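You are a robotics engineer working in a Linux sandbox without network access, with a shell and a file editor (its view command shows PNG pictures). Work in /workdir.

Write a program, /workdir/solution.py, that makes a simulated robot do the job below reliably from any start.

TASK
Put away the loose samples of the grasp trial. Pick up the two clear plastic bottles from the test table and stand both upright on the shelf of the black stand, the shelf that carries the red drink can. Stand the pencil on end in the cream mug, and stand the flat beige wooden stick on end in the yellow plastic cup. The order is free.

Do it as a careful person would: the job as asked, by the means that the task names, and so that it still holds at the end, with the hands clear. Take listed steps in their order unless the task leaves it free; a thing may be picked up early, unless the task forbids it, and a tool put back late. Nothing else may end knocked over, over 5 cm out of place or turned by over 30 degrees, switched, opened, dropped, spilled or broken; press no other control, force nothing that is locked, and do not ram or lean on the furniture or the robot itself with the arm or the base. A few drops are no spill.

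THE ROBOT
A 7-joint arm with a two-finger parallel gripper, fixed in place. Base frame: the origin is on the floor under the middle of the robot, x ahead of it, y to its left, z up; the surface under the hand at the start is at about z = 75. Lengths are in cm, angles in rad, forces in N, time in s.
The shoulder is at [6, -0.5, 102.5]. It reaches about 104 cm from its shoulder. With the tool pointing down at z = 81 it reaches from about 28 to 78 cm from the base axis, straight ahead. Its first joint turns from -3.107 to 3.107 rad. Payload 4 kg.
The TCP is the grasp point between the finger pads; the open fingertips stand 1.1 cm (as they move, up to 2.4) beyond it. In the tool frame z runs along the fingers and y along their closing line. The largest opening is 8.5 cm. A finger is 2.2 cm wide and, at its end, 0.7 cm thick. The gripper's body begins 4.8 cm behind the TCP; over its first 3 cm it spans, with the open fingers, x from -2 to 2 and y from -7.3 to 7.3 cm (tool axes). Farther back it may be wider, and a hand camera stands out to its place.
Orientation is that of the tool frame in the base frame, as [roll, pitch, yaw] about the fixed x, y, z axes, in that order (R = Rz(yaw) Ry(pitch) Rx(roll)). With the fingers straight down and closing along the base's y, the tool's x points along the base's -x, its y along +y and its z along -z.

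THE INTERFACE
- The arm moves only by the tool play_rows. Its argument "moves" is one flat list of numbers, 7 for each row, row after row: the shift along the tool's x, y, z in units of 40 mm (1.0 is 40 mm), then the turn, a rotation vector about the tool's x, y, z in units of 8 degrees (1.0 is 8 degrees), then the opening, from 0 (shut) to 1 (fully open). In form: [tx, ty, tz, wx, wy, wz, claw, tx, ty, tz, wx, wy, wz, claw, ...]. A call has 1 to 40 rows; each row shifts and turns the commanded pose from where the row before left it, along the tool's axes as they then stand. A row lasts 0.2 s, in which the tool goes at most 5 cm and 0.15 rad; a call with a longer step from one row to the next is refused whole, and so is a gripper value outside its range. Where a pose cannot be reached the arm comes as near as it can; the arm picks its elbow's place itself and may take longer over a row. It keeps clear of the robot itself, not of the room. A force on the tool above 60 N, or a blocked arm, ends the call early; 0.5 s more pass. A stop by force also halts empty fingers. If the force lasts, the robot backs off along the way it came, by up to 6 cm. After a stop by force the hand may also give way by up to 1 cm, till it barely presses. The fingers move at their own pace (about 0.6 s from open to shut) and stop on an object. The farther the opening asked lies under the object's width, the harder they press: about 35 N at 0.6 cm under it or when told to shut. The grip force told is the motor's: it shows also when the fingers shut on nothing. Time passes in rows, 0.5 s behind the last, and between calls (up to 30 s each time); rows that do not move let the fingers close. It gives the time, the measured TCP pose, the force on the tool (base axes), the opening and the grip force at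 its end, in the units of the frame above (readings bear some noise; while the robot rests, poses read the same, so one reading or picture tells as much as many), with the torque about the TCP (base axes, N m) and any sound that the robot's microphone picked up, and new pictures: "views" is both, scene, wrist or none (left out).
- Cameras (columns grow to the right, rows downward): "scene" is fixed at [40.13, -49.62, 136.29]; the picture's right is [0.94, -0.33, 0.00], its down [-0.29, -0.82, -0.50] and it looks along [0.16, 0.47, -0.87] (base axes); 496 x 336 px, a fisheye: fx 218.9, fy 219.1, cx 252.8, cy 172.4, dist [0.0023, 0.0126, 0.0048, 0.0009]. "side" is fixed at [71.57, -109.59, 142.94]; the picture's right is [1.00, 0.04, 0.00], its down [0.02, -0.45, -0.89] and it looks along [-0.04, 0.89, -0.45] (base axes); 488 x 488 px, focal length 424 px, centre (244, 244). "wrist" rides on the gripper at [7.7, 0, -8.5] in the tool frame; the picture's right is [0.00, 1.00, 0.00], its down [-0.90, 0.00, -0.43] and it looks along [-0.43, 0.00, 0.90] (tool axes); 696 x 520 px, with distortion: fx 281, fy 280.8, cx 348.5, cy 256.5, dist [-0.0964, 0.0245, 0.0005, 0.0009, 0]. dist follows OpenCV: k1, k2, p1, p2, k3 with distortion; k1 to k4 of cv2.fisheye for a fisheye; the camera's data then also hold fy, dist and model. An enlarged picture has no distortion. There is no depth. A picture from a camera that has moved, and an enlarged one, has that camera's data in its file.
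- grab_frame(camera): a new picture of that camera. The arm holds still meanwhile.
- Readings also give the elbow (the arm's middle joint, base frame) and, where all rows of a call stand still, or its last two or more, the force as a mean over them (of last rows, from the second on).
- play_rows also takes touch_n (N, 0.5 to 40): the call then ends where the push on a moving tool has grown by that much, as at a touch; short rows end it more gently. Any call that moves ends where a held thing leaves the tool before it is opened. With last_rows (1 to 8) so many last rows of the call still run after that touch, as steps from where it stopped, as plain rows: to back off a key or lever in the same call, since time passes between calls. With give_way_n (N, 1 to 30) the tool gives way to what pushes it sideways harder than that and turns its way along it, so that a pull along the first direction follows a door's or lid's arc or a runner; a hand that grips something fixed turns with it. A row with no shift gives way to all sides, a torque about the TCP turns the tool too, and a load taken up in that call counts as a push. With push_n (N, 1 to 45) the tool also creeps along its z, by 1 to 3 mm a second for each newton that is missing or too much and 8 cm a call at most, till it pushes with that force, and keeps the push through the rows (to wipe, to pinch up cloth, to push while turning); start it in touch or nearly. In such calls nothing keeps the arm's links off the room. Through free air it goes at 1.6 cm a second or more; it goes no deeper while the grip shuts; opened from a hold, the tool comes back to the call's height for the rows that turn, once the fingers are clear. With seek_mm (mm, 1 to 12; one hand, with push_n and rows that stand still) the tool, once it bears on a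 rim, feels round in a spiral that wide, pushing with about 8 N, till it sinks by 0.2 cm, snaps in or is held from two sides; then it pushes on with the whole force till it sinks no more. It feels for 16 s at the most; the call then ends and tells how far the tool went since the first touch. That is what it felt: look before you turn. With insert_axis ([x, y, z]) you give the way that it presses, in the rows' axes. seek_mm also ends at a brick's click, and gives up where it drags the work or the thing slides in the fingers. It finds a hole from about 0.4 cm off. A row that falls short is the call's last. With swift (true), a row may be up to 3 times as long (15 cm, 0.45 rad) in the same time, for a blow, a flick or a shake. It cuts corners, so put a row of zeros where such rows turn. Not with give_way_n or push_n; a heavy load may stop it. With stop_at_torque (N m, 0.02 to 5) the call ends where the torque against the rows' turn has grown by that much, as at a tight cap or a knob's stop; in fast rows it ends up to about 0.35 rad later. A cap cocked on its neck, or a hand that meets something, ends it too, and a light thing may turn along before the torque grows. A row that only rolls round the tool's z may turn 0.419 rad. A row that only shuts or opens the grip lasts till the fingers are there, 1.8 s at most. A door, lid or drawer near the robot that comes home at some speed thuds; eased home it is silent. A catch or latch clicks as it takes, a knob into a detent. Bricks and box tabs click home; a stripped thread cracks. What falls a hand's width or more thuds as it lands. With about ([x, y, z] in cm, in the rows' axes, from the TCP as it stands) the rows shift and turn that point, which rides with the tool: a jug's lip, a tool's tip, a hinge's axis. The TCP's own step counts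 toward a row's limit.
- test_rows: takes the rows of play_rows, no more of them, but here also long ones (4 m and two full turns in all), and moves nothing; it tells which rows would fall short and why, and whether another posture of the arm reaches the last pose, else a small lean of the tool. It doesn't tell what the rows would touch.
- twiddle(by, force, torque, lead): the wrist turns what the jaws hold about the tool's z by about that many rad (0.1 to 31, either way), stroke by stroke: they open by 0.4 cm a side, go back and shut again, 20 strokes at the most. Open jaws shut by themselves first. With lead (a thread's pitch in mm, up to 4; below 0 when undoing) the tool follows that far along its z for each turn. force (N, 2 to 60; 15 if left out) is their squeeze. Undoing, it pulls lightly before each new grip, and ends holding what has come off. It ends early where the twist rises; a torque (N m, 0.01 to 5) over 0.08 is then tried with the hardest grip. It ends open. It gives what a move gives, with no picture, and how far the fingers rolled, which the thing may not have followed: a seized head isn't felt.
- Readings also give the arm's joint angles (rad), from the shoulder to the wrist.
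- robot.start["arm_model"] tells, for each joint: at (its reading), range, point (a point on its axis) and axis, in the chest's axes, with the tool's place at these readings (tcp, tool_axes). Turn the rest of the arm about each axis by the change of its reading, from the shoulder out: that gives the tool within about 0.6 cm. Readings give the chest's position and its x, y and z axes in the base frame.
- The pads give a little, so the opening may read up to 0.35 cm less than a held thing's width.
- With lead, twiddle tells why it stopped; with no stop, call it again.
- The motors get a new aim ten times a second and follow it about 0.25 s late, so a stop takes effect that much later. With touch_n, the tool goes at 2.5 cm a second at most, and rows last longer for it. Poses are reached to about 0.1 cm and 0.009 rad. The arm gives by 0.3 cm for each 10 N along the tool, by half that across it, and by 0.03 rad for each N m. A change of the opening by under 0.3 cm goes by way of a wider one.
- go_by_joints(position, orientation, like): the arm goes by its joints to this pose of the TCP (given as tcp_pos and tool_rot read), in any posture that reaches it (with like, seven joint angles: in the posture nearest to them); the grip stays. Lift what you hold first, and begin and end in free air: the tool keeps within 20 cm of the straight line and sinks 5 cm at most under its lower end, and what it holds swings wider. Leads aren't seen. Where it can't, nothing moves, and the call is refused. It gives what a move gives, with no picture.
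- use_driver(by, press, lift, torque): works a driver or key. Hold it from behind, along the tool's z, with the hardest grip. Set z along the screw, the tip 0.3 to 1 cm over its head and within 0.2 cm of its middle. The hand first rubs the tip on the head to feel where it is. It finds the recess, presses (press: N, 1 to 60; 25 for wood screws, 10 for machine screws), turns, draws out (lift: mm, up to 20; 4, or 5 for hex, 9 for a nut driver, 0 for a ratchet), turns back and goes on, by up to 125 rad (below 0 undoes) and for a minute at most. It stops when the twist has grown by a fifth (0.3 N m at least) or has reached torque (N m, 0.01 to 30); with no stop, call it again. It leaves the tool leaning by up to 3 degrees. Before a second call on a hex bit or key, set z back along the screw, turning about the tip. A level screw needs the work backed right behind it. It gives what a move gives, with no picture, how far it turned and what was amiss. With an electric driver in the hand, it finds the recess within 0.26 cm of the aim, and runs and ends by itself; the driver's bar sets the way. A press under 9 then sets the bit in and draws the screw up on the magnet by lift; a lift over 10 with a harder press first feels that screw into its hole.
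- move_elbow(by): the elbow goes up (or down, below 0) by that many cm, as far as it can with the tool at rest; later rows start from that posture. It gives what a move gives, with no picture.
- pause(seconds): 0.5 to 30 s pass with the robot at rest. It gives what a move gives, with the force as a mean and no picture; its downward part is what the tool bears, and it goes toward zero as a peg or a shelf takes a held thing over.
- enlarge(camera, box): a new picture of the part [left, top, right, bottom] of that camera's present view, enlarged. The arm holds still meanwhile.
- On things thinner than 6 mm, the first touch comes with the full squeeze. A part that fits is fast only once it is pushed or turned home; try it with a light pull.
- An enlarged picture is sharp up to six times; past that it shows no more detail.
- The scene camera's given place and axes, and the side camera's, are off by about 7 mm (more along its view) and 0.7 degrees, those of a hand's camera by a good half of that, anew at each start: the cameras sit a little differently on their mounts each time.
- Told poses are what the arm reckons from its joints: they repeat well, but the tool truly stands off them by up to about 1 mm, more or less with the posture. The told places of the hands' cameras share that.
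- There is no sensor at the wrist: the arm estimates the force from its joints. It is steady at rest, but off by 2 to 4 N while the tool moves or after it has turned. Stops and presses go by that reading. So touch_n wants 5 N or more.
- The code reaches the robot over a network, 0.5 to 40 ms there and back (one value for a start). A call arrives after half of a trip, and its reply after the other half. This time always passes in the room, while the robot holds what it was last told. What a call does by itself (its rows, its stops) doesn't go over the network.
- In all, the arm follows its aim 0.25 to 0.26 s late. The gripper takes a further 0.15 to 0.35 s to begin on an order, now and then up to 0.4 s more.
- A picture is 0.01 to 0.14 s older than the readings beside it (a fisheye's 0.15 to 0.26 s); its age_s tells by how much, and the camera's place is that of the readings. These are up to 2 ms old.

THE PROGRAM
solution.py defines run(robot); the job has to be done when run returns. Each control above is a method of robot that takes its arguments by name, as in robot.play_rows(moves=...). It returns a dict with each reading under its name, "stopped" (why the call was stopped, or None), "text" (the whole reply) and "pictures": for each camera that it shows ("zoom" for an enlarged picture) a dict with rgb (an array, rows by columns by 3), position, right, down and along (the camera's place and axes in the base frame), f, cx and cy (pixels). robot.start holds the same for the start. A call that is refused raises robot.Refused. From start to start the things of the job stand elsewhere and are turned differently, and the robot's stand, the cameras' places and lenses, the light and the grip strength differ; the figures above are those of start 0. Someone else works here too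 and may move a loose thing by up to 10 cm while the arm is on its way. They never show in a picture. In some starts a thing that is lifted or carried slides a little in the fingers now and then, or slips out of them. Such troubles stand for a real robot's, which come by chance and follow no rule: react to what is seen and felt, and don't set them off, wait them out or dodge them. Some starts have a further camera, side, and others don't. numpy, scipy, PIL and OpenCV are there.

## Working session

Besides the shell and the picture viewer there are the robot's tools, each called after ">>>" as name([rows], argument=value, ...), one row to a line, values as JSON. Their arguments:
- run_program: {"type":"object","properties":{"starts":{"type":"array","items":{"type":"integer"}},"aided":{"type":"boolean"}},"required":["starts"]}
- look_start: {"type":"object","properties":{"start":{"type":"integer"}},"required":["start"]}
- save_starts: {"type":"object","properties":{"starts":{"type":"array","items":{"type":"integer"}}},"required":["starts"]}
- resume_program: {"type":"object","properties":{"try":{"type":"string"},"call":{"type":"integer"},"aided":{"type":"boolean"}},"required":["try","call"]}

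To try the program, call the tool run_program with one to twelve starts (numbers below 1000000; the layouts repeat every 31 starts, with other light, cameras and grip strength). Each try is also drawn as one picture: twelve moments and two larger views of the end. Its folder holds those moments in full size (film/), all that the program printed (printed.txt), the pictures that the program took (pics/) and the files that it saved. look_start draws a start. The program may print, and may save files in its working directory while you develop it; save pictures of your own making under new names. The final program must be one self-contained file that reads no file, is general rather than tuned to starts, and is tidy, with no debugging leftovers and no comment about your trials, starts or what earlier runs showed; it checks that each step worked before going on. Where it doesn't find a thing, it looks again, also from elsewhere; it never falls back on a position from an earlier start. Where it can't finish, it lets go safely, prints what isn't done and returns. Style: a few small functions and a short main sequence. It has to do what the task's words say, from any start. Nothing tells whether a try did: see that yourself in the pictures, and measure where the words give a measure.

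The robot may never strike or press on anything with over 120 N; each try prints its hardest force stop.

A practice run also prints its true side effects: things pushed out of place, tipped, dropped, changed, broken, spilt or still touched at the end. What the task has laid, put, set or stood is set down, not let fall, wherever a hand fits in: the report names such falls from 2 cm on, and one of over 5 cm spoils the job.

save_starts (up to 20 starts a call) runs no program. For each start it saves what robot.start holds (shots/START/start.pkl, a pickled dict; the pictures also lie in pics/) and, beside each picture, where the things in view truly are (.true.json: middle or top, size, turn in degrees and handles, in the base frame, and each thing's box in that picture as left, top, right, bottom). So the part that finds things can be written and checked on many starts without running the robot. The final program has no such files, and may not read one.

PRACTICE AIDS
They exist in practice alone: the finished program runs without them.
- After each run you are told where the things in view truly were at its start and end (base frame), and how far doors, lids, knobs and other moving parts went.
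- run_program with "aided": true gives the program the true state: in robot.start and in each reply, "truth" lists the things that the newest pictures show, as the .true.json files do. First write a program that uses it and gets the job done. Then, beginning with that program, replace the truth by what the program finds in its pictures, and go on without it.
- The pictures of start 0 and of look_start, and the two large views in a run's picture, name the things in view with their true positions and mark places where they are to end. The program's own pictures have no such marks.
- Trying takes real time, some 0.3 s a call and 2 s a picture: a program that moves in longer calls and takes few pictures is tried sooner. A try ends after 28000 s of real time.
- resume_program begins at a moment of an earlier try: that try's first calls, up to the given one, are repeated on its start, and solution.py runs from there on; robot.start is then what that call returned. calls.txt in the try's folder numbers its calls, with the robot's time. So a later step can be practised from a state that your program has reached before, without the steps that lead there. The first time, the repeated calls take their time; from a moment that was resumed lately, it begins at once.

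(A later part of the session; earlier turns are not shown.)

View /workdir/pics/w1.png

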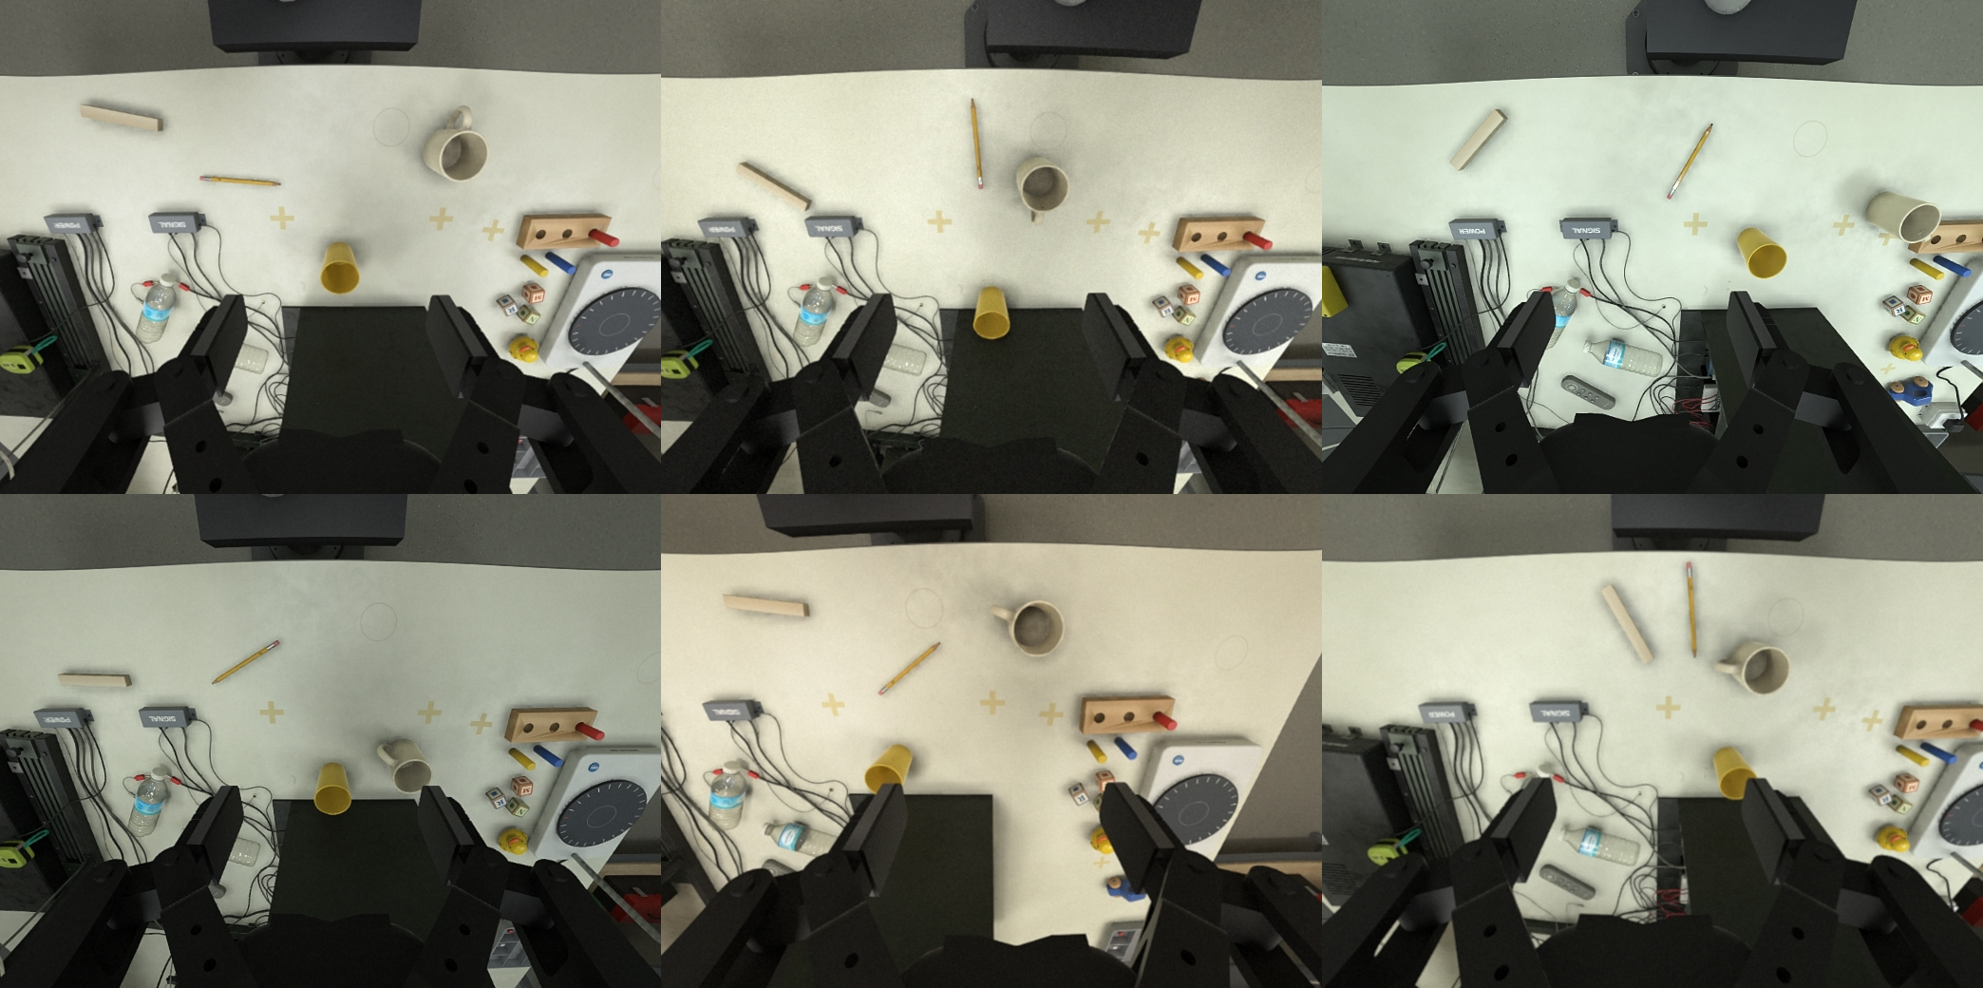

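View /workdir/pics/s1.png

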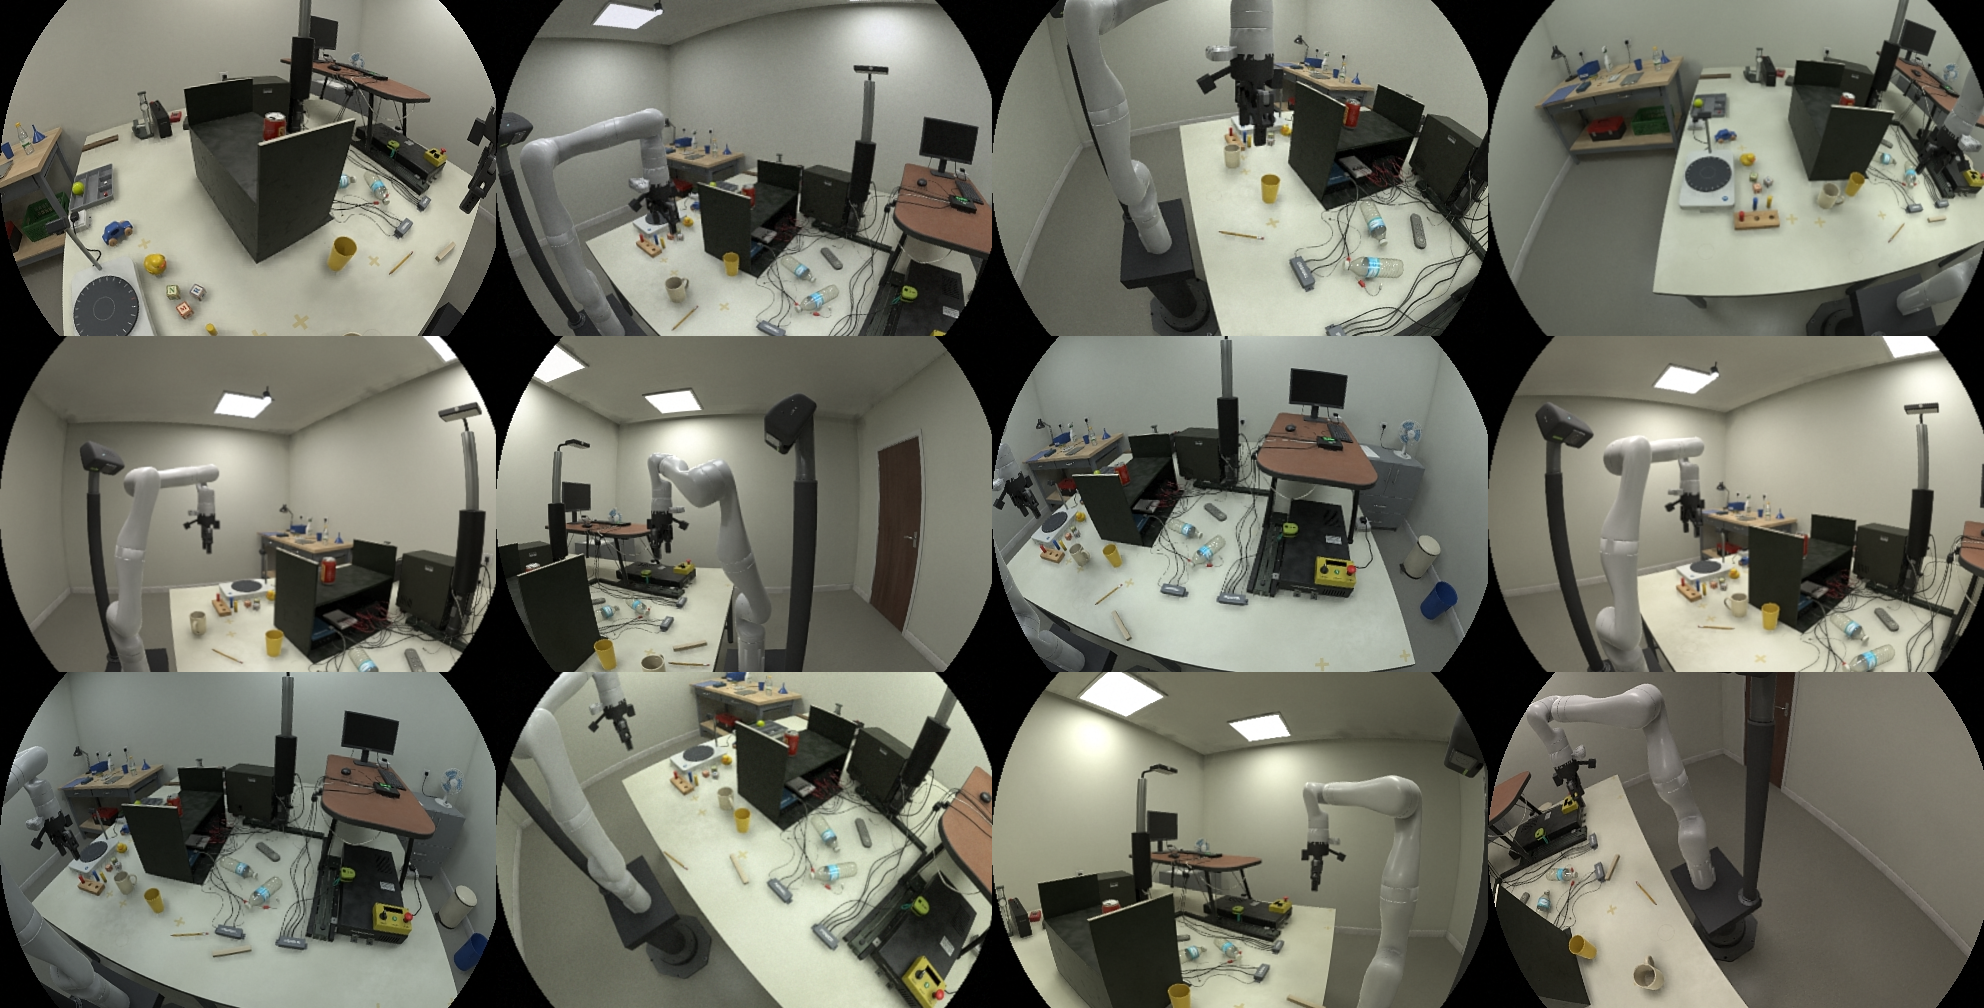

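```bash
cd /workdir; cat > tools.py <<'E'
from PIL import Image
def sheet(files,cols,out,scale=1):
    ims=[Image.open(f) for f in files]
    w,h=ims[0].size; w=int(w*scale);h=int(h*scale)
    S=Image.new('RGB',(w*cols,h*((len(ims)+cols-1)//cols)))
    for i,m in enumerate(ims):
        s=min(w/m.size[0],h/m.size[1])
        S.paste(m.resize((int(m.size[0]*s),int(m.size[1]*s)),Image.LANCZOS),(i%cols*w,i//cols*h))
    S.save(out)
if __name__=='__main__':
    import sys
    sheet(sys.argv[4:],int(sys.argv[2]),sys.argv[1],float(sys.argv[3]))
E
python3 tools.py pics/sd1.png 4 1 shots/{1,2,3,4,5,6,7,10}/pics/000_side.png; for i in 1 2 3 4 5 6 7 10; do cat shots/$i/pics/000_side.json; echo; done
```

```text
{"position": [-10.44, -80.28, 137.59], "right": [0.7992, -0.6011, 0.0], "down": [-0.2481, -0.3299, -0.9108], "along": [0.5475, 0.7279, -0.4128], "f": 388.9, "cx": 244.0, "cy": 244.0, "age_s": 0.047}
{"position": [23.52, -120.67, 132.71], "right": [0.9424, -0.3345, 0.0], "down": [-0.1206, -0.3399, -0.9327], "along": [0.312, 0.879, -0.3607], "f": 449.3, "cx": 244.0, "cy": 244.0, "age_s": 0.059}
{"position": [71.35, -109.89, 137.03], "right": [0.9978, 0.0658, 0.0], "down": [0.0264, -0.4, -0.9161], "along": [-0.0603, 0.9141, -0.4009], "f": 393.5, "cx": 244.0, "cy": 244.0, "age_s": 0.061}
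{"position": [-1.1, -71.7, 127.16], "right": [0.7319, -0.6814, 0.0], "down": [-0.2585, -0.2776, -0.9253], "along": [0.6305, 0.6772, -0.3793], "f": 428.3, "cx": 244.0, "cy": 244.0, "age_s": 0.087}
{"position": [-4.83, -90.08, 133.43], "right": [0.8358, -0.5491, 0.0], "down": [-0.176, -0.2679, -0.9473], "along": [0.5201, 0.7917, -0.3205], "f": 382.8, "cx": 244.0, "cy": 244.0, "age_s": 0.059}
{"position": [-9.51, -73.07, 123.15], "right": [0.7423, -0.67, 0.0], "down": [-0.1766, -0.1956, -0.9646], "along": [0.6464, 0.7161, -0.2635], "f": 379.4, "cx": 244.0, "cy": 244.0, "age_s": 0.022}
{"position": [4.82, -82.99, 124.91], "right": [0.798, -0.6026, 0.0], "down": [-0.1752, -0.232, -0.9568], "along": [0.5766, 0.7636, -0.2907], "f": 411.5, "cx": 244.0, "cy": 244.0, "age_s": 0.096}
{"position": [41.02, -108.83, 134.16], "right": [0.9602, -0.2792, 0.0], "down": [-0.0919, -0.316, -0.9443], "along": [0.2636, 0.9068, -0.329], "f": 486.3, "cx": 244.0, "cy": 244.0, "age_s": 0.104}
```

View /workdir/pics/sd1.png

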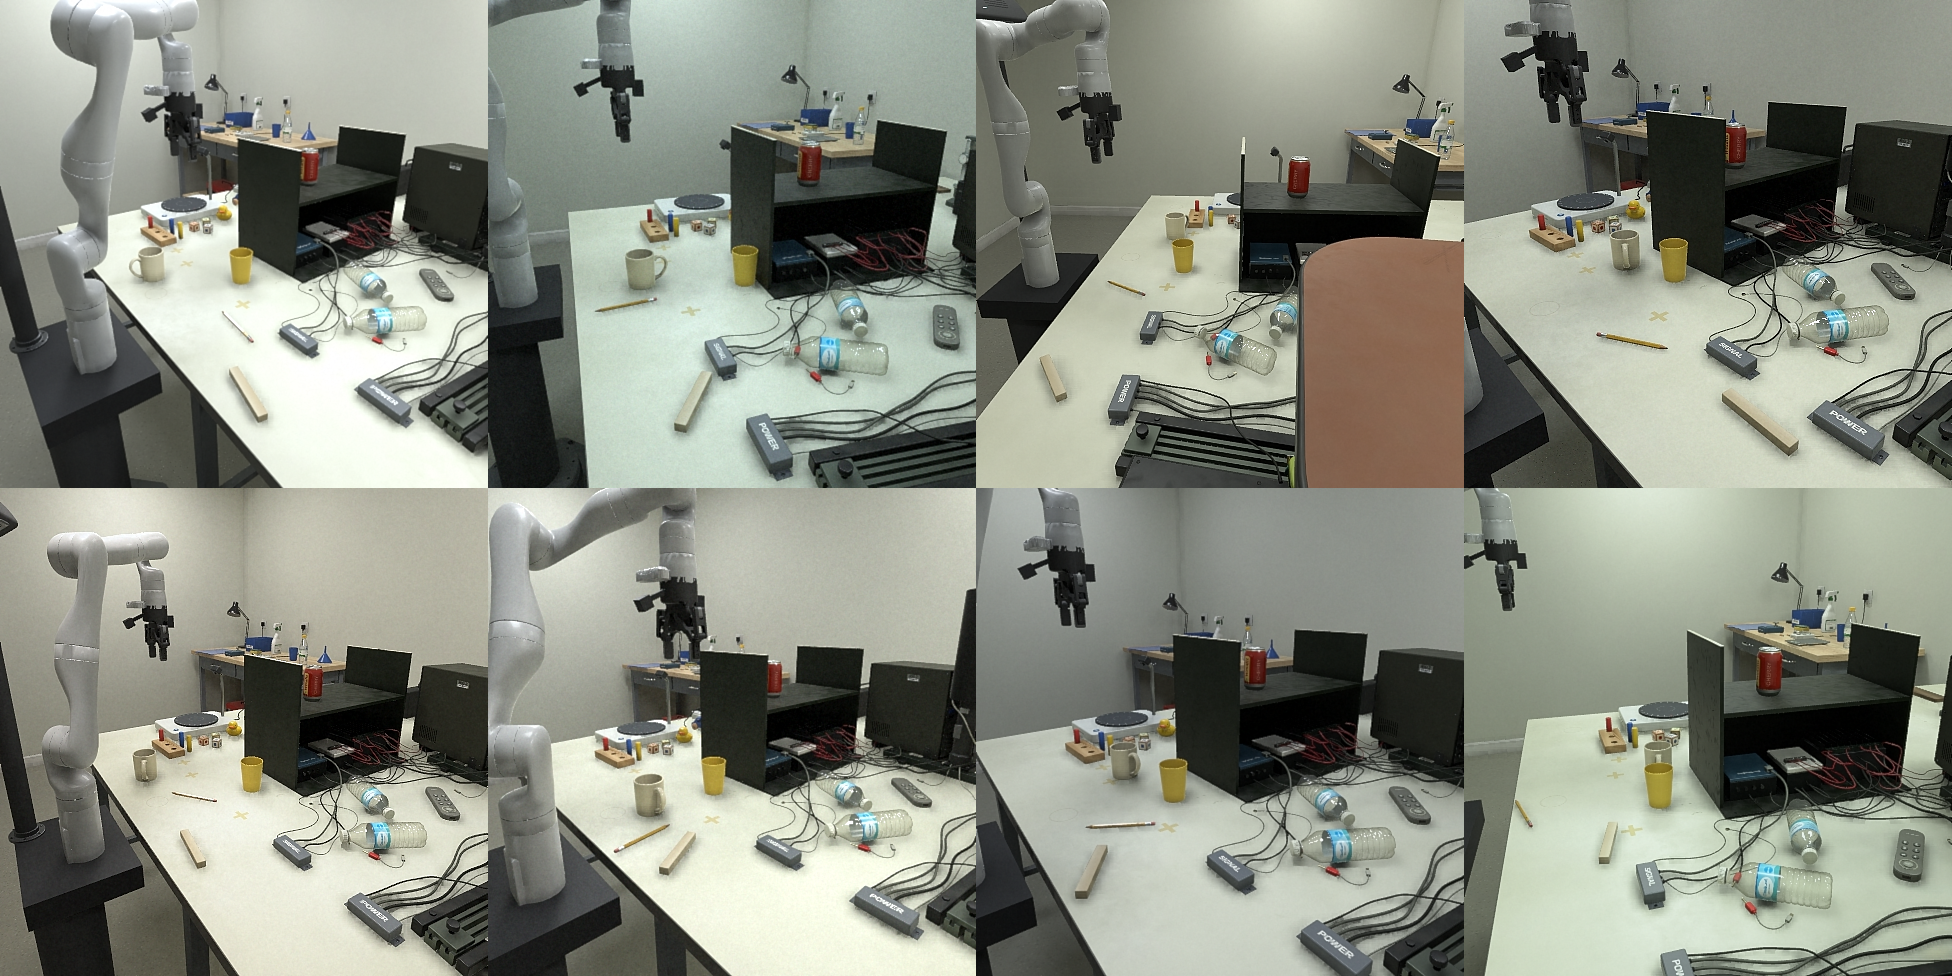

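```bash
cd /workdir; cat > kin.py <<'E'
import numpy as np
from scipy.spatial.transform import Rotation as Rot
UP=np.array([0,0,1.])
def unit(v): return np.asarray(v,float)/np.linalg.norm(v)
class Arm:
    def __init__(s,start):
        m=start['arm_model']; c=np.array(start['chest position']); A=np.array(start['chest axes']).T
        s.q0=np.array(m['at']); s.lim=np.array(m['range'])
        s.pt=np.array(m['point'])@A.T+c; s.ax=np.array(m['axis'])@A.T
        s.ax/=np.linalg.norm(s.ax,axis=1)[:,None]
        s.tcp=A@np.array(m['tcp'])+c; s.R=A@np.array(m['tool_axes']).T
    def fk(s,q):
        Rs=Rot.from_rotvec(s.ax*(q-s.q0)[:,None]).as_matrix()
        R=np.eye(3); t=np.zeros(3); P=[];A=[]
        for Ri,p,a in zip(Rs,s.pt,s.ax):
            P.append(R@p+t);A.append(R@a)
            t=t+R@(p-Ri@p); R=R@Ri
        return R@s.tcp+t,R@s.R,np.array(P),np.array(A)
    def ik(s,p,R,q,n=60):
        q=np.array(q,float)
        for i in range(n):
            p1,R1,P,A=s.fk(q)
            e=np.r_[(p-p1)/30,Rot.from_matrix(R@R1.T).as_rotvec()]
            if np.linalg.norm(e)<1e-3: return q
            J=np.c_[np.cross(A,p1-P)/30,A].T
            d=J.T@np.linalg.solve(J@J.T+1e-3*np.eye(6),e)
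            q=np.clip(q+d*min(1,0.4/abs(d).max()),s.lim[:,0],s.lim[:,1])
        return None
def frame(z,x):
    z=unit(z); y=unit(np.cross(z,x)); return np.c_[np.cross(y,z),y,z]
E
python3 - <<'E'
import pickle,numpy as np
from kin import *
np.set_printoptions(precision=3,suppress=True)
for s in range(0,40,3):
    st=pickle.load(open(f'shots/{s}/start.pkl','rb')); a=Arm(st)
    print(s,st['joint angles'],st['elbow'])
print(a.fk(np.zeros(7)))
E
cat kin.py > solution.py; cat >> solution.py <<'E'
import time
def run(robot):
    np.set_printoptions(precision=3,suppress=True)
    a=Arm(robot.start); q=np.array(robot.start['joint angles'])
    views=[([42,-10,122],[0,0,-1],[-1,0,0]),([62,-32,112],[.3,-.1,-1],[-1,.3,0]),([68,-15,135],[.5,.5,-.8],[-1,-1,0]),([80,0,140],[.4,.3,-.8],[-1,-.5,0]),([50,-35,130],[.6,-.6,-.6],[-1,1,0])]
    for p,z,x in views:
        R=frame(z,x); az=np.arctan2(p[1],p[0]-6)
        q1=a.ik(np.array(p,float),R,q)
        print('want',q1)
        try:
            r=robot.go_by_joints(position=p,orientation=list(Rot.from_matrix(R).as_euler('xyz')),like=list(q1))
        except Exception as e:
            print('refused',e); continue
        print(r['text']); q=np.array(r['joint angles'])
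        r=robot.grab_frame(camera='wrist')
    print(r.keys())
    print(robot.test_rows(moves=[0,0,5,0,0,0,1]*3))
    r=robot.play_rows(moves=[0,0,0,0,0,0,0],views='wrist'); print(r['text'])
    r=robot.play_rows(moves=[0,0,-.5,0,0,0,0.5]*5,views='wrist'); print(r['text'])
    robot.grab_frame(camera='side')
E
```

```text
0 [-0.045, 0.038, 0.656, 1.318, -0.023, 1.794, -2.447] [7.89, -0.8, 144.5]
3 [-0.206, 0.016, 0.211, 1.41, -0.003, 1.716, -2.726] [6.71, -0.69, 144.5]
6 [-2.197, -0.433, -1.279, 1.388, -0.433, 1.857, -2.328] [15.9, 15.32, 140.4]
9 [0.543, 0.03, 0.0, 1.396, 0.0, 1.714, 2.599] [7.28, 0.2, 144.5]
12 [-0.473, 0.164, 0.251, 1.248, -0.04, 1.735, -2.428] [12.0, -3.7, 144.02]
15 [-0.63, 0.089, 0.442, 1.203, -0.037, 1.859, -2.08] [8.92, -2.81, 144.41]
18 [0.525, 0.246, -0.131, 1.141, 0.031, 1.754, 2.496] [15.08, 4.59, 143.31]
21 [0.096, 0.021, 0.365, 1.309, -0.007, 1.813, -2.875] [7.19, -0.5, 144.49]
24 [-0.62, 0.248, 0.164, 1.138, -0.04, 1.758, -2.372] [14.21, -6.51, 143.19]
27 [0.665, 0.04, -0.017, 1.386, 0.002, 1.716, 2.461] [7.69, 0.6, 144.51]
30 [-0.836, 0.094, 0.463, 1.335, -0.042, 1.723, -1.852] [8.41, -3.49, 144.31]
33 [-0.463, 0.049, 0.456, 1.379, -0.023, 1.717, -2.225] [7.81, -1.61, 144.49]
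36 [-0.644, 0.072, 0.134, 1.192, -0.009, 1.88, -2.367] [8.09, -2.31, 144.38]
39 [-0.288, 0.021, 0.223, 1.407, -0.005, 1.714, -2.63] [6.81, -0.79, 144.51]
(array([  5.987,   0.161, 206.943]), array([[-1., -0., -0.],
       [ 0., -1., -0.],
       [-0., -0.,  1.]]), array([[  6.   ,   0.019,  89.64 ],
       [  6.004,  -0.522, 102.48 ],
       [  5.997,  -1.16 , 123.514],
       [  5.993,  -0.518, 144.551],
       [  5.99 ,   0.124, 165.401],
       [  5.988,   0.142, 175.993],
       [  5.99 ,   0.155, 192.733]]), array([[ 0.,  0.,  1.],
       [ 0.,  1.,  0.],
       [ 0.,  0., -1.],
       [ 0.,  1., -0.],
       [ 0., -0., -1.],
       [ 0.,  1.,  0.],
       [ 0.,  0., -1.]]))
```

>>> run_program(starts=[0], aided=true)

```text
start 0: the program ran to its end; ended at 7 s after 8 calls; force stops 0; side effects: none; picture: runs/003_start0/film.png
truly, at the start (base frame, cm): water bottle middle [69.4, -34.9, 78.1], turned -121.0 degrees; black stand shelf top [96.8, 14.8, 100.6], turned -90.0 degrees; water bottle middle [83.1, -19.7, 78.1], turned -21.0 degrees; pencil middle [26.2, 11.1, 75.5], turned -144.0 degrees; mug middle [60.8, 30.3, 79.7], turned -168.0 degrees; black stand middle [96.7, 12.5, 95.7], turned -90.0 degrees; wooden spacer middle [29.6, -44.7, 75.9], turned -88.0 degrees; plastic cup middle [57.7, 9.3, 80.0], turned 91.0 degrees
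truly, at the end (base frame, cm): water bottle middle [69.4, -34.9, 78.1], turned -121.0 degrees; black stand shelf top [96.8, 14.8, 100.6], turned -90.0 degrees; water bottle middle [83.1, -19.7, 78.1], turned -21.0 degrees; pencil middle [26.2, 11.1, 75.5], turned -144.0 degrees; mug middle [60.8, 30.3, 79.7], turned -168.0 degrees; black stand middle [96.7, 12.5, 95.7], turned -90.0 degrees; wooden spacer middle [29.6, -44.7, 75.9], turned -88.0 degrees; plastic cup middle [57.7, 9.3, 80.0], turned 91.0 degrees; bottle cap middle [60.9, -29.8, 78.1], turned -121.0 degrees
': 'black stand', 'centre': [96.7, 12.5, 95.7], 'size': [35.0, 53.5, 41.3], 'yaw': -90.0, 'tilt': 0, 'foot_top_z': [75.0, 116.3]}, {'name': 'wooden spacer', 'centre': [29.6, -44.7, 75.9], 'size': [14.6, 2.2, 1.8], 'yaw': -88.0, 'tilt': 0, 'foot_top_z': [75.0, 76.8]}, {'name': 'plastic cup', 'centre': [57.7, 9.3, 80.0], 'size': [7.4, 7.2, 10.0], 'yaw': 91.0, 'tilt': 0, 'foot_top_z': [75.0, 85.0]}, {'name': 'bottle cap', 'centre': [60.9, -29.8, 78.1], 'size': [3.1, 3.1, 1.3], 'yaw': -121.0, 'tilt': 90, 'foot_top_z': [76.2, 79.9]}, {'name': 'test plug', 'centre': [64.0, -28.8, 75.5], 'size': [4.1, 1.2, 1.0], 'yaw': -128.0, 'tilt': 0, 'foot_top_z': [75.0, 76.0]}, {'name': 'test plug', 'centre': [63.7, -36.3, 75.5], 'size': [4.1, 1.2, 1.0], 'yaw': 100.0, 'tilt': 0, 'foot_top_z': [75.0, 76.0]}, {'name': 'earth lead', 'centre': [65.9, -22.6, 75.3], 'corners': [[76.4, -18.9, 75.1], [69.4, -9.7, 75.2], [49.8, -25.3, 77.0], [54.3, -29.6, 75.1]], 'top_z': 77.0}, {'name': 'jumper lead', 'centre': [65.6, -41.4, 75.2], 'corners': [[68.6, -42.0, 75.3], [64.1, -38.7, 75.5], [64.0, -40.0, 75.2], [66.2, -42.9, 75.1]], 'top_z': 75.5}, {'name': 'bottle cap', 'centre': [79.7, -28.9, 78.1], 'size': [3.1, 3.1, 1.3], 'yaw':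 -21.0, 'tilt': 90, 'foot_top_z': [75.9, 80.2]}, {'name': 'jumper lead connector', 'centre': [69.4, -41.3, 75.3], 'size': [2.2, 0.8, 0.6], 'yaw': 40.0, 'tilt': 0, 'foot_top_z': [75.0, 75.6]}, {'name': 'gripper cable', 'centre': [68.8, -16.5, 75.8], 'corners': [[80.0, -5.5, 76.0], [78.8, 2.1, 77.0], [49.8, -27.0, 76.9], [49.8, -27.0, 76.9]], 'top_z': 77.0}], 'pictures': {}}
clock: 5.6
tcp_pos: [61.98, -32.02, 112.01]
tool_rot: [-3.134, 0.302, 2.85]
contact_force: [1.5, 0.0, 0.8]
mean force: [1.38, -0.01, 0.42]
ft_torque: [-0.14, 0.36, -0.12]
gripper_width: 0.0
gripper_force: 27.2
joint angles: [-0.3, 0.651, 0.644, 0.815, -0.51, 1.492, -2.679]
elbow: [30.52, -8.3, 135.69]
joints allow a turn about the tool's z of: [0.349, -6.109]
chest position: [-0.01, 0.01, 102.47]
chest axes: [[1.0, 0.0, 0.0], [0.0, 1.0, 0.0], [0.0, 0.0, 1.0]]
clock: 7.2
tcp_pos: [59.15, -31.02, 121.52]
tool_rot: [-3.133, 0.309, 2.852]
contact_force: [2.3, -1.0, 0.3]
ft_torque: [-0.06, 0.25, 0.02]
gripper_width: 4.24
gripper_force: 0.0
joint angles: [-0.389, 0.63, 0.635, 0.508, -0.532, 1.778, -2.752]
elbow: [28.99, -10.1, 136.3]
joints allow a turn about the tool's z of: [0.349, -5.934]
chest position: [-0.0, 0.01, 102.47]
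chest axes: [[1.0, 0.0, -0.0001], [0.0, 1.0, 0.0], [0.0001, 0.0, 1.0]]
```

```bash
cd /workdir; ls -R runs/003_start0; cut -c1-400 runs/003_start0/printed.txt | head -70; cat runs/003_start0/calls.txt | cut -c1-300
```

```text
runs/003_start0:
calls.txt
film
film.png
pics
printed.txt
solution.py

runs/003_start0/film:
00_0s.png
01_0s.png
02_0s.png
03_6s.png
04_6s.png
05_6s.png
06_6s.png
07_6s.png
08_6s.png
09_7s.png
10_7s.png
11_7s.png

runs/003_start0/pics:
000_scene.json
000_scene.png
000_side.json
000_side.png
000_wrist.json
000_wrist.png
002_wrist.json
002_wrist.png
004_wrist.json
004_wrist.png
006_wrist.json
006_wrist.png
008_wrist.json
008_wrist.png
009_side.json
009_side.png
want [ 0.113  0.177  0.517  1.12  -0.091  1.867 -2.771]
clock: 1.8
tcp_pos: [41.99, -9.95, 121.97]
tool_rot: [-3.14, 0.0, 3.141]
contact_force: [1.4, -0.4, 0.0]
ft_torque: [-0.03, 0.18, 0.04]
gripper_width: 8.52
gripper_force: 0.0
joint angles: [0.131, 0.176, 0.538, 1.122, -0.093, 1.866, -2.77]
elbow: [13.68, 0.39, 143.79]
chest position: [-0.01, 0.01, 102.47]
chest axes: [[1.0, 0.0, 0.0], [0.0, 1.0, 0.0], [0.0, 0.0, 1.0]]
want [-0.293  0.648  0.654  0.824 -0.514  1.484 -2.673]
clock: 4.0
tcp_pos: [61.97, -32.05, 112.02]
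tool_rot: [-3.136, 0.302, 2.85]
contact_force: [1.4, -0.1, 0.2]
ft_torque: [-0.15, 0.4, -0.03]
gripper_width: 8.52
gripper_force: 0.1
joint angles: [-0.302, 0.653, 0.644, 0.813, -0.511, 1.492, -2.679]
elbow: [30.52, -8.3, 135.69]
chest position: [-0.01, 0.01, 102.47]
chest axes: [[1.0, -0.0001, 0.0], [0.0001, 1.0, 0.0], [0.0, 0.0, 1.0]]
want None
refused 'NoneType' object is not iterable
want None
refused 'NoneType' object is not iterable
want None
refused 'NoneType' object is not iterable
dict_keys(['stopped', 'text', 'taken', 'truth', 'pictures'])
{'stopped': None, 'text': 'would fall short: row 3 (row 3: joint 4 at its end (1 is at the shoulder); short by 3.1 cm and 0.0 rad; no clear posture reaches the last pose from here; it does with the tool turned by [-0.157, -0.506, 0.0] rad about the base axes)', 'would fall short': 'row 3 (row 3: joint 4 at its end (1 is at the shoulder); short by 3.1 cm and 0.0 rad; no clear posture reaches the la
clock: 5.6
tcp_pos: [61.98, -32.02, 112.01]
tool_rot: [-3.134, 0.302, 2.85]
contact_force: [1.5, 0.0, 0.8]
mean force: [1.38, -0.01, 0.42]
ft_torque: [-0.14, 0.36, -0.12]
gripper_width: 0.0
gripper_force: 27.2
joint angles: [-0.3, 0.651, 0.644, 0.815, -0.51, 1.492, -2.679]
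elbow: [30.52, -8.3, 135.69]
joints allow a turn about the tool's z of: [0.349, -6.109]
chest position: [-0.01, 0.01, 102.47]
chest axes: [[1.0, 0.0, 0.0], [0.0, 1.0, 0.0], [0.0, 0.0, 1.0]]
clock: 7.2
tcp_pos: [59.15, -31.02, 121.52]
tool_rot: [-3.133, 0.309, 2.852]
contact_force: [2.3, -1.0, 0.3]
ft_torque: [-0.06, 0.25, 0.02]
gripper_width: 4.24
gripper_force: 0.0
joint angles: [-0.389, 0.63, 0.635, 0.508, -0.532, 1.778, -2.752]
elbow: [28.99, -10.1, 136.3]
joints allow a turn about the tool's z of: [0.349, -5.934]
chest position: [-0.0, 0.01, 102.47]
chest axes: [[1.0, 0.0, -0.0001], [0.0, 1.0, 0.0], [0.0001, 0.0, 1.0]]
1 1.8 s go_by_joints
2 1.9 s grab_frame
3 4.0 s go_by_joints
4 4.0 s grab_frame
5 4.1 s test_rows
6 5.6 s play_rows
7 7.2 s play_rows
8 7.2 s grab_frame
```

```bash
cd /workdir; python3 tools.py pics/a.png 2 1.4 runs/003_start0/pics/{002,004,006}_wrist.png runs/003_start0/pics/009_side.png; grep -o "'truth.*" runs/003_start0/printed.txt | sed "s/{'name'/\n/g" | cut -c1-230
```

```text
'truth', 'pictures'])
'truth': [
: 'water bottle', 'centre': [69.4, -34.9, 78.1], 'size': [6.4, 6.4, 20.3], 'yaw': -121.0, 'tilt': 90, 'foot_top_z': [74.2, 82.0]}, 
: 'black stand shelf', 'top': [96.8, 14.8, 100.6], 'size': [27.0, 48.0], 'yaw': -90.0}, 
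: 'water bottle', 'centre': [83.1, -19.7, 78.1], 'size': [6.4, 6.4, 20.3], 'yaw': -21.0, 'tilt': 90, 'foot_top_z': [73.6, 82.6]}, 
: 'pencil', 'centre': [26.2, 11.1, 75.5], 'size': [15.7, 0.9, 0.9], 'yaw': -144.0, 'tilt': 0, 'foot_top_z': [75.0, 75.9]}, 
: 'mug', 'centre': [60.8, 30.3, 79.7], 'size': [11.6, 7.8, 9.5], 'yaw': -168.0, 'tilt': 0, 'foot_top_z': [75.0, 84.5], 'handles': [[55.5, 29.1, 80.5]]}, 
: 'black stand', 'centre': [96.7, 12.5, 95.7], 'size': [35.0, 53.5, 41.3], 'yaw': -90.0, 'tilt': 0, 'foot_top_z': [75.0, 116.3]}, 
: 'wooden spacer', 'centre': [29.6, -44.7, 75.9], 'size': [14.6, 2.2, 1.8], 'yaw': -88.0, 'tilt': 0, 'foot_top_z': [75.0, 76.8]}, 
: 'plastic cup', 'centre': [57.7, 9.3, 80.0], 'size': [7.4, 7.2, 10.0], 'yaw': 91.0, 'tilt': 0, 'foot_top_z': [75.0, 85.0]}, 
: 'bottle cap', 'centre': [60.9, -29.8, 78.1], 'size': [3.1, 3.1, 1.3], 'yaw': -121.0, 'tilt': 90, 'foot_top_z': [76.2, 79.9]}, 
: 'test plug', 'centre': [64.0, -28.8, 75.5], 'size': [4.1, 1.2, 1.0], 'yaw': -128.0, 'tilt': 0, 'foot_top_z': [75.0, 76.0]}, 
: 'test plug', 'centre': [63.7, -36.3, 75.5], 'size': [4.1, 1.2, 1.0], 'yaw': 100.0, 'tilt': 0, 'foot_top_z': [75.0, 76.0]}, 
: 'earth lead', 'centre': [65.9, -22.6, 75.3], 'corners': [[76.4, -18.9, 75.1], [69.4, -9.7, 75.2], [49.8, -25.3, 77.0], [54.3, -29.6, 75.1]], 'top_z': 77.0}, 
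: 'jumper lead', 'centre': [65.6, -41.4, 75.2], 'corners': [[68.6, -42.0, 75.3], [64.1, -38.7, 75.5], [64.0, -40.0, 75.2], [66.2, -42.9, 75.1]], 'top_z': 75.5}, 
: 'bottle cap', 'centre': [79.7, -28.9, 78.1], 'size': [3.1, 3.1, 1.3], 'yaw': -21.0, 'tilt': 90, 'foot_top_z': [75.9, 80.2]}, 
: 'jumper lead connector', 'centre': [69.4, -41.3, 75.3], 'size': [2.2, 0.8, 0.6], 'yaw': 40.0, 'tilt': 0, 'foot_top_z': [75.0, 75.6]}, 
: 'gripper cable', 'centre': [68.8, -16.5, 75.8], 'corners': [[80.0, -5.5, 76.0], [78.8, 2.1, 77.0], [49.8, -27.0, 76.9], [49.8, -27.0, 76.9]], 'top_z': 77.0}], 'pictures': {}}
```

View /workdir/pics/a.png

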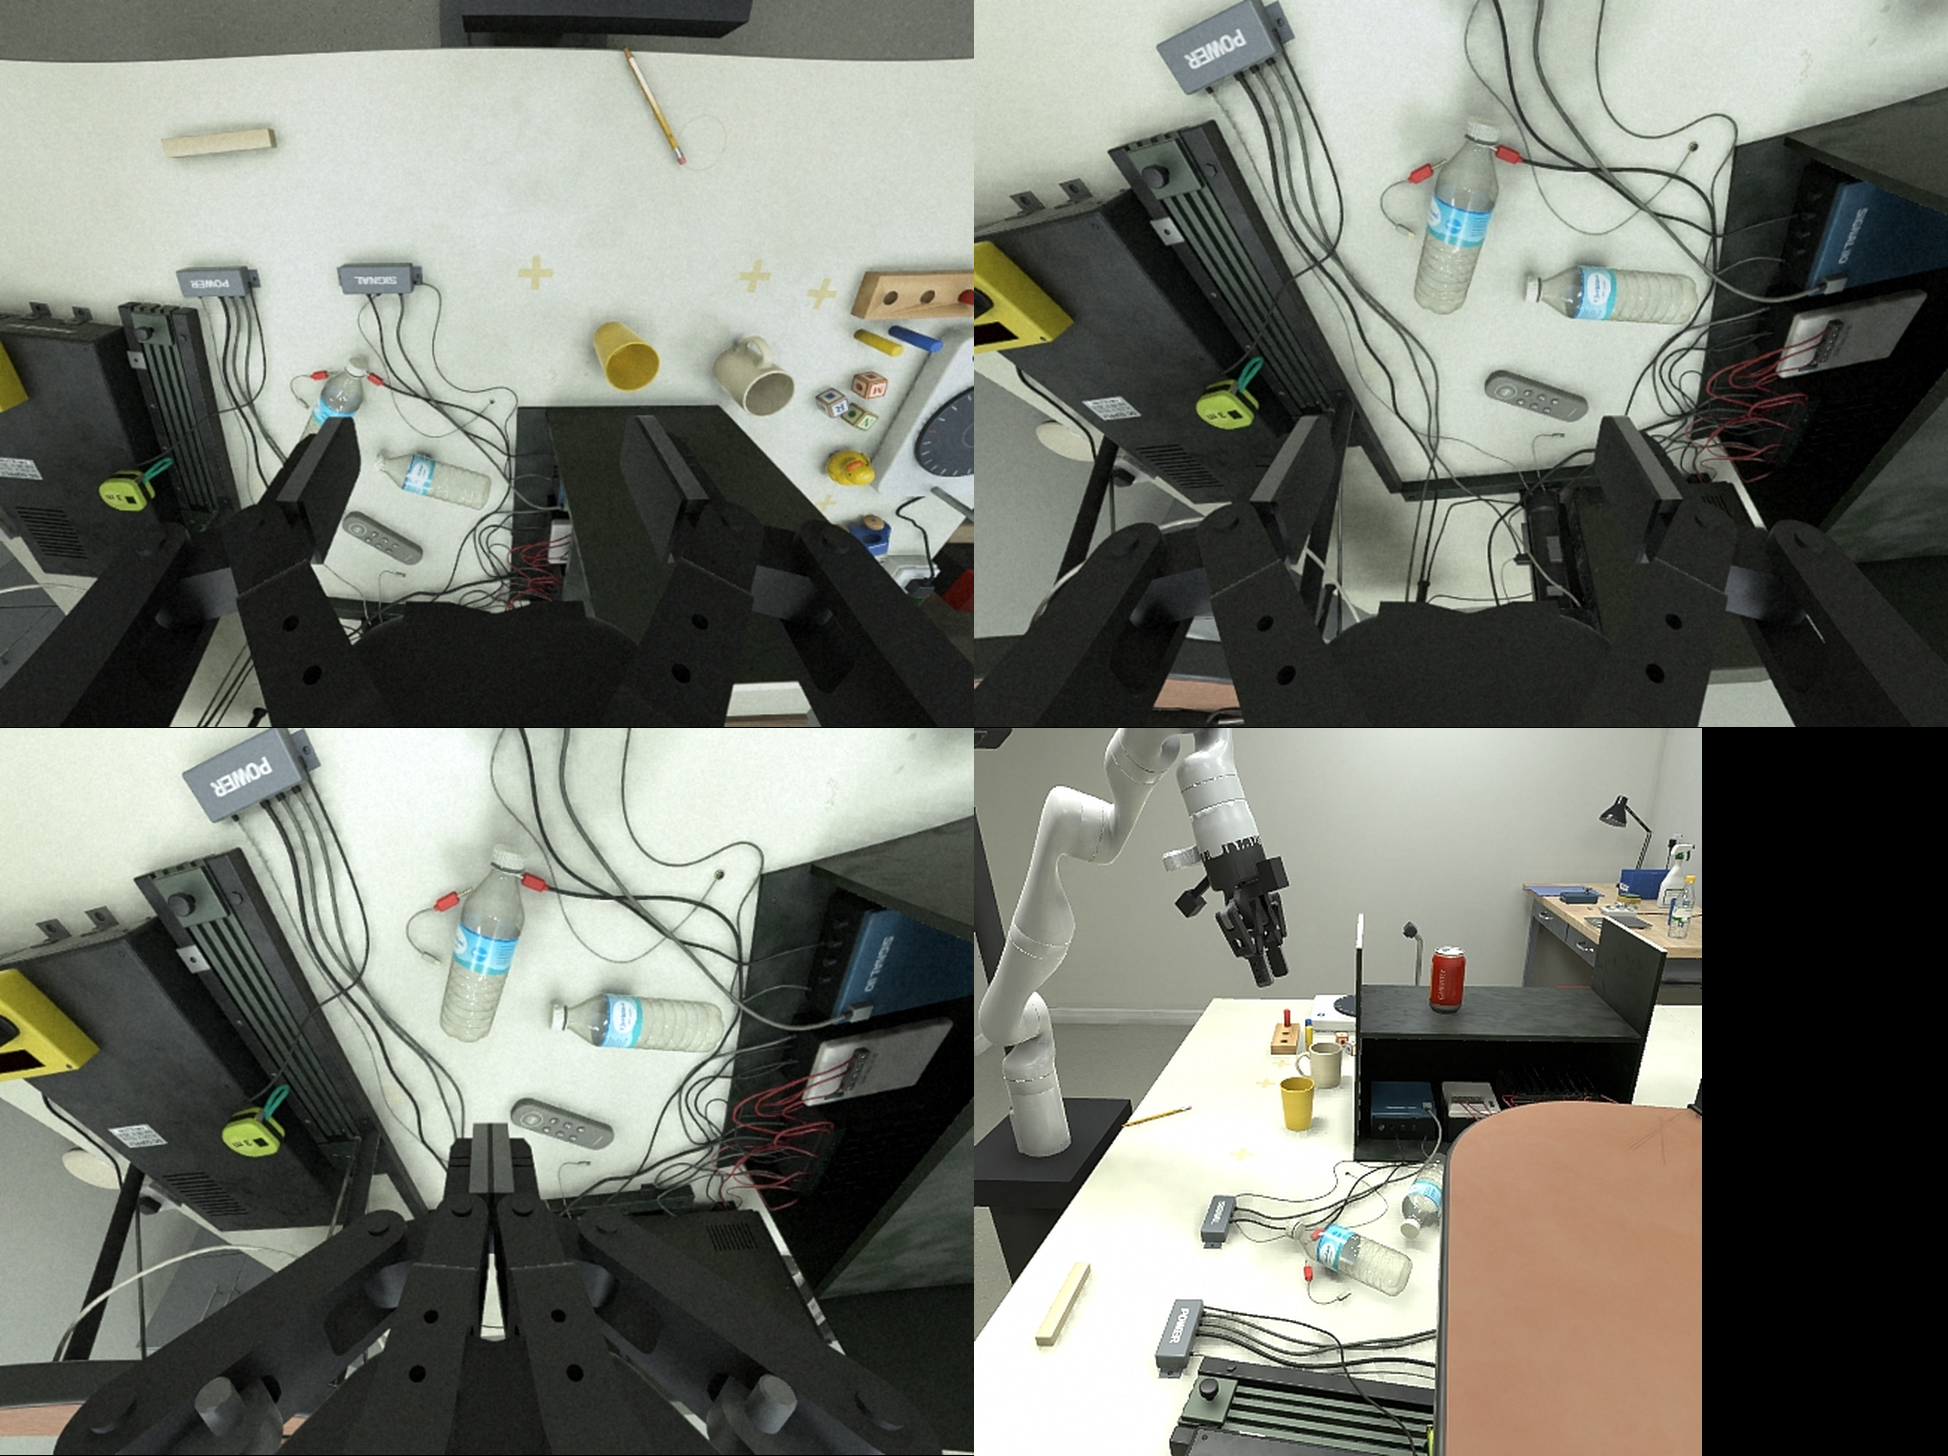

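```bash
cd /workdir; cat kin.py > solution.py; cat >> solution.py <<'E'
import time,pickle
def run(robot):
    np.set_printoptions(precision=3,suppress=True)
    a=Arm(robot.start); q=np.array(robot.start['joint angles'])
    S=robot.start['pictures']['side']
    def go(p,z,x):
        R=frame(z,x); az=np.arctan2(p[1],p[0]-6)
        q1=a.ik(np.array(p,float),R,[az,.3,0,1.3,0,1.2,0],200)
        print('want',q1)
        try:
            r=robot.go_by_joints(position=p,orientation=list(Rot.from_matrix(R).as_euler('xyz')),like=list(q1))
        except Exception as e:
            print('refused',e); return
        print(r['clock'],r['joint angles'],r['stopped']); return r
    out=[]
    p=[50,-35,108]; d=unit(np.array(p)+[0,0,10]-S['position']); rt=unit(np.cross(d,UP)); dn=np.cross(d,rt)
    for x,w in [(rt,1),(-d,1),(-d,.75),(-d,.35),(-d,0)]:
        r=go(p,dn,x); r=robot.play_rows(moves=[0,0,0,0,0,0,w])
        c=np.array(p)-dn*10-S['position']; u=S['cx']+S['f']*(c@S['right'])/(c@S['along']); v=S['cy']+S['f']*(c@S['down'])/(c@S['along'])
        z=robot.enlarge(camera='side',box=[int(u-80),int(v-80),int(u+80),int(v+80)])
        out.append((r['tcp_pos'],r['tool_rot'],z['pictures']['zoom']))
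    pickle.dump(out,open('hand.pkl','wb'))
    robot.play_rows(moves=[0,0,0,0,0,0,1])
    for p,z,x in [([42,-10,122],[0,0,-1],[1,0,0]),([55,-30,130],[.7,.5,-.6],[0,0,1]),([78,-10,135],[.5,.4,-.8],[0,0,1]),([55,-35,130],[.6,-.6,-.5],[0,0,1]),([68,-28,108],[.3,-.1,-1],[1,-.3,0])]:
        go(p,z,x); robot.grab_frame(camera='wrist')
E
```

```text
(no output)
```

>>> run_program(starts=[0])

```text
start 0: the program ran to its end; ended at 40 s after 25 calls; force stops 0; side effects: none; picture: runs/004_start0/film.png
truly, at the start (base frame, cm): water bottle middle [69.4, -34.9, 78.1], turned -121.0 degrees; black stand shelf top [96.8, 14.8, 100.6], turned -90.0 degrees; water bottle middle [83.1, -19.7, 78.1], turned -21.0 degrees; pencil middle [26.2, 11.1, 75.5], turned -144.0 degrees; mug middle [60.8, 30.3, 79.7], turned -168.0 degrees; black stand middle [96.7, 12.5, 95.7], turned -90.0 degrees; wooden spacer middle [29.6, -44.7, 75.9], turned -88.0 degrees; plastic cup middle [57.7, 9.3, 80.0], turned 91.0 degrees
truly, at the end (base frame, cm): water bottle middle [69.4, -34.9, 78.1], turned -121.0 degrees; black stand shelf top [96.8, 14.8, 100.6], turned -90.0 degrees; water bottle middle [83.1, -19.7, 78.1], turned -21.0 degrees; pencil middle [26.2, 11.1, 75.5], turned -144.0 degrees; mug middle [60.8, 30.3, 79.7], turned -168.0 degrees; black stand middle [96.7, 12.5, 95.7], turned -90.0 degrees; wooden spacer middle [29.6, -44.7, 75.9], turned -88.0 degrees; plastic cup middle [57.7, 9.3, 80.0], turned 91.0 degrees; bottle cap middle [60.9, -29.8, 78.1], turned -121.0 degrees; bottle cap middle [79.7, -28.9, 78.1], turned -21.0 degrees; test plug middle [64.0, -28.8, 75.5], turned -128.0 degrees; earth lead middle [65.9, -22.6,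 75.3]; test plug middle [63.7, -36.3, 75.5], turned 100.0 degrees; gripper cable middle [68.8, -16.5, 75.8]; serial cable middle [72.3, -13.7, 76.7]; jumper lead connector middle [69.4, -41.3, 75.3], turned 40.0 degrees
truly, parts that move: rail carriage slides from 0 (shut) to 90 (open) mm: 0 at the start, 0 to 0 on the way, 0 at the end
want [-0.639  0.436 -0.127  1.24   0.28   1.25   0.752]
9.9 [-0.621, 0.435, -0.096, 1.241, 0.264, 1.248, 0.763] None
want [-0.473  0.429  0.146  1.248  0.144  1.23  -0.722]
15.7 [-0.469, 0.429, 0.157, 1.25, 0.134, 1.229, -0.714] None
want [-0.473  0.429  0.146  1.248  0.144  1.23  -0.722]
17.3 [-0.469, 0.429, 0.157, 1.248, 0.134, 1.229, -0.714] None
want [-0.473  0.429  0.146  1.248  0.144  1.23  -0.722]
19.2 [-0.469, 0.429, 0.157, 1.248, 0.134, 1.229, -0.714] None
want [-0.473  0.429  0.146  1.248  0.144  1.23  -0.722]
21.2 [-0.469, 0.429, 0.157, 1.248, 0.134, 1.229, -0.714] None
want [-0.309  0.175 -0.046  1.105  0.008  1.862  0.266]
27.7 [-0.346, 0.173, -0.096, 1.108, 0.019, 1.857, 0.253] None
want [-1.095  0.598 -0.245  0.652 -0.84   1.749  1.289]
31.4 [-1.094, 0.599, -0.244, 0.653, -0.843, 1.749, 1.292] None
want None
refused 'NoneType' object is not iterable
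want [-0.486  0.066  0.01   1.464  0.426  0.636 -0.5  ]
37.4 [-0.45, 0.065, 0.052, 1.466, 0.412, 0.634, -0.485] None
want [-0.446  0.712 -0.008  0.758 -0.031  1.368  0.152]
40.3 [-0.449, 0.714, -0.021, 0.756, -0.017, 1.37, 0.147] None
```

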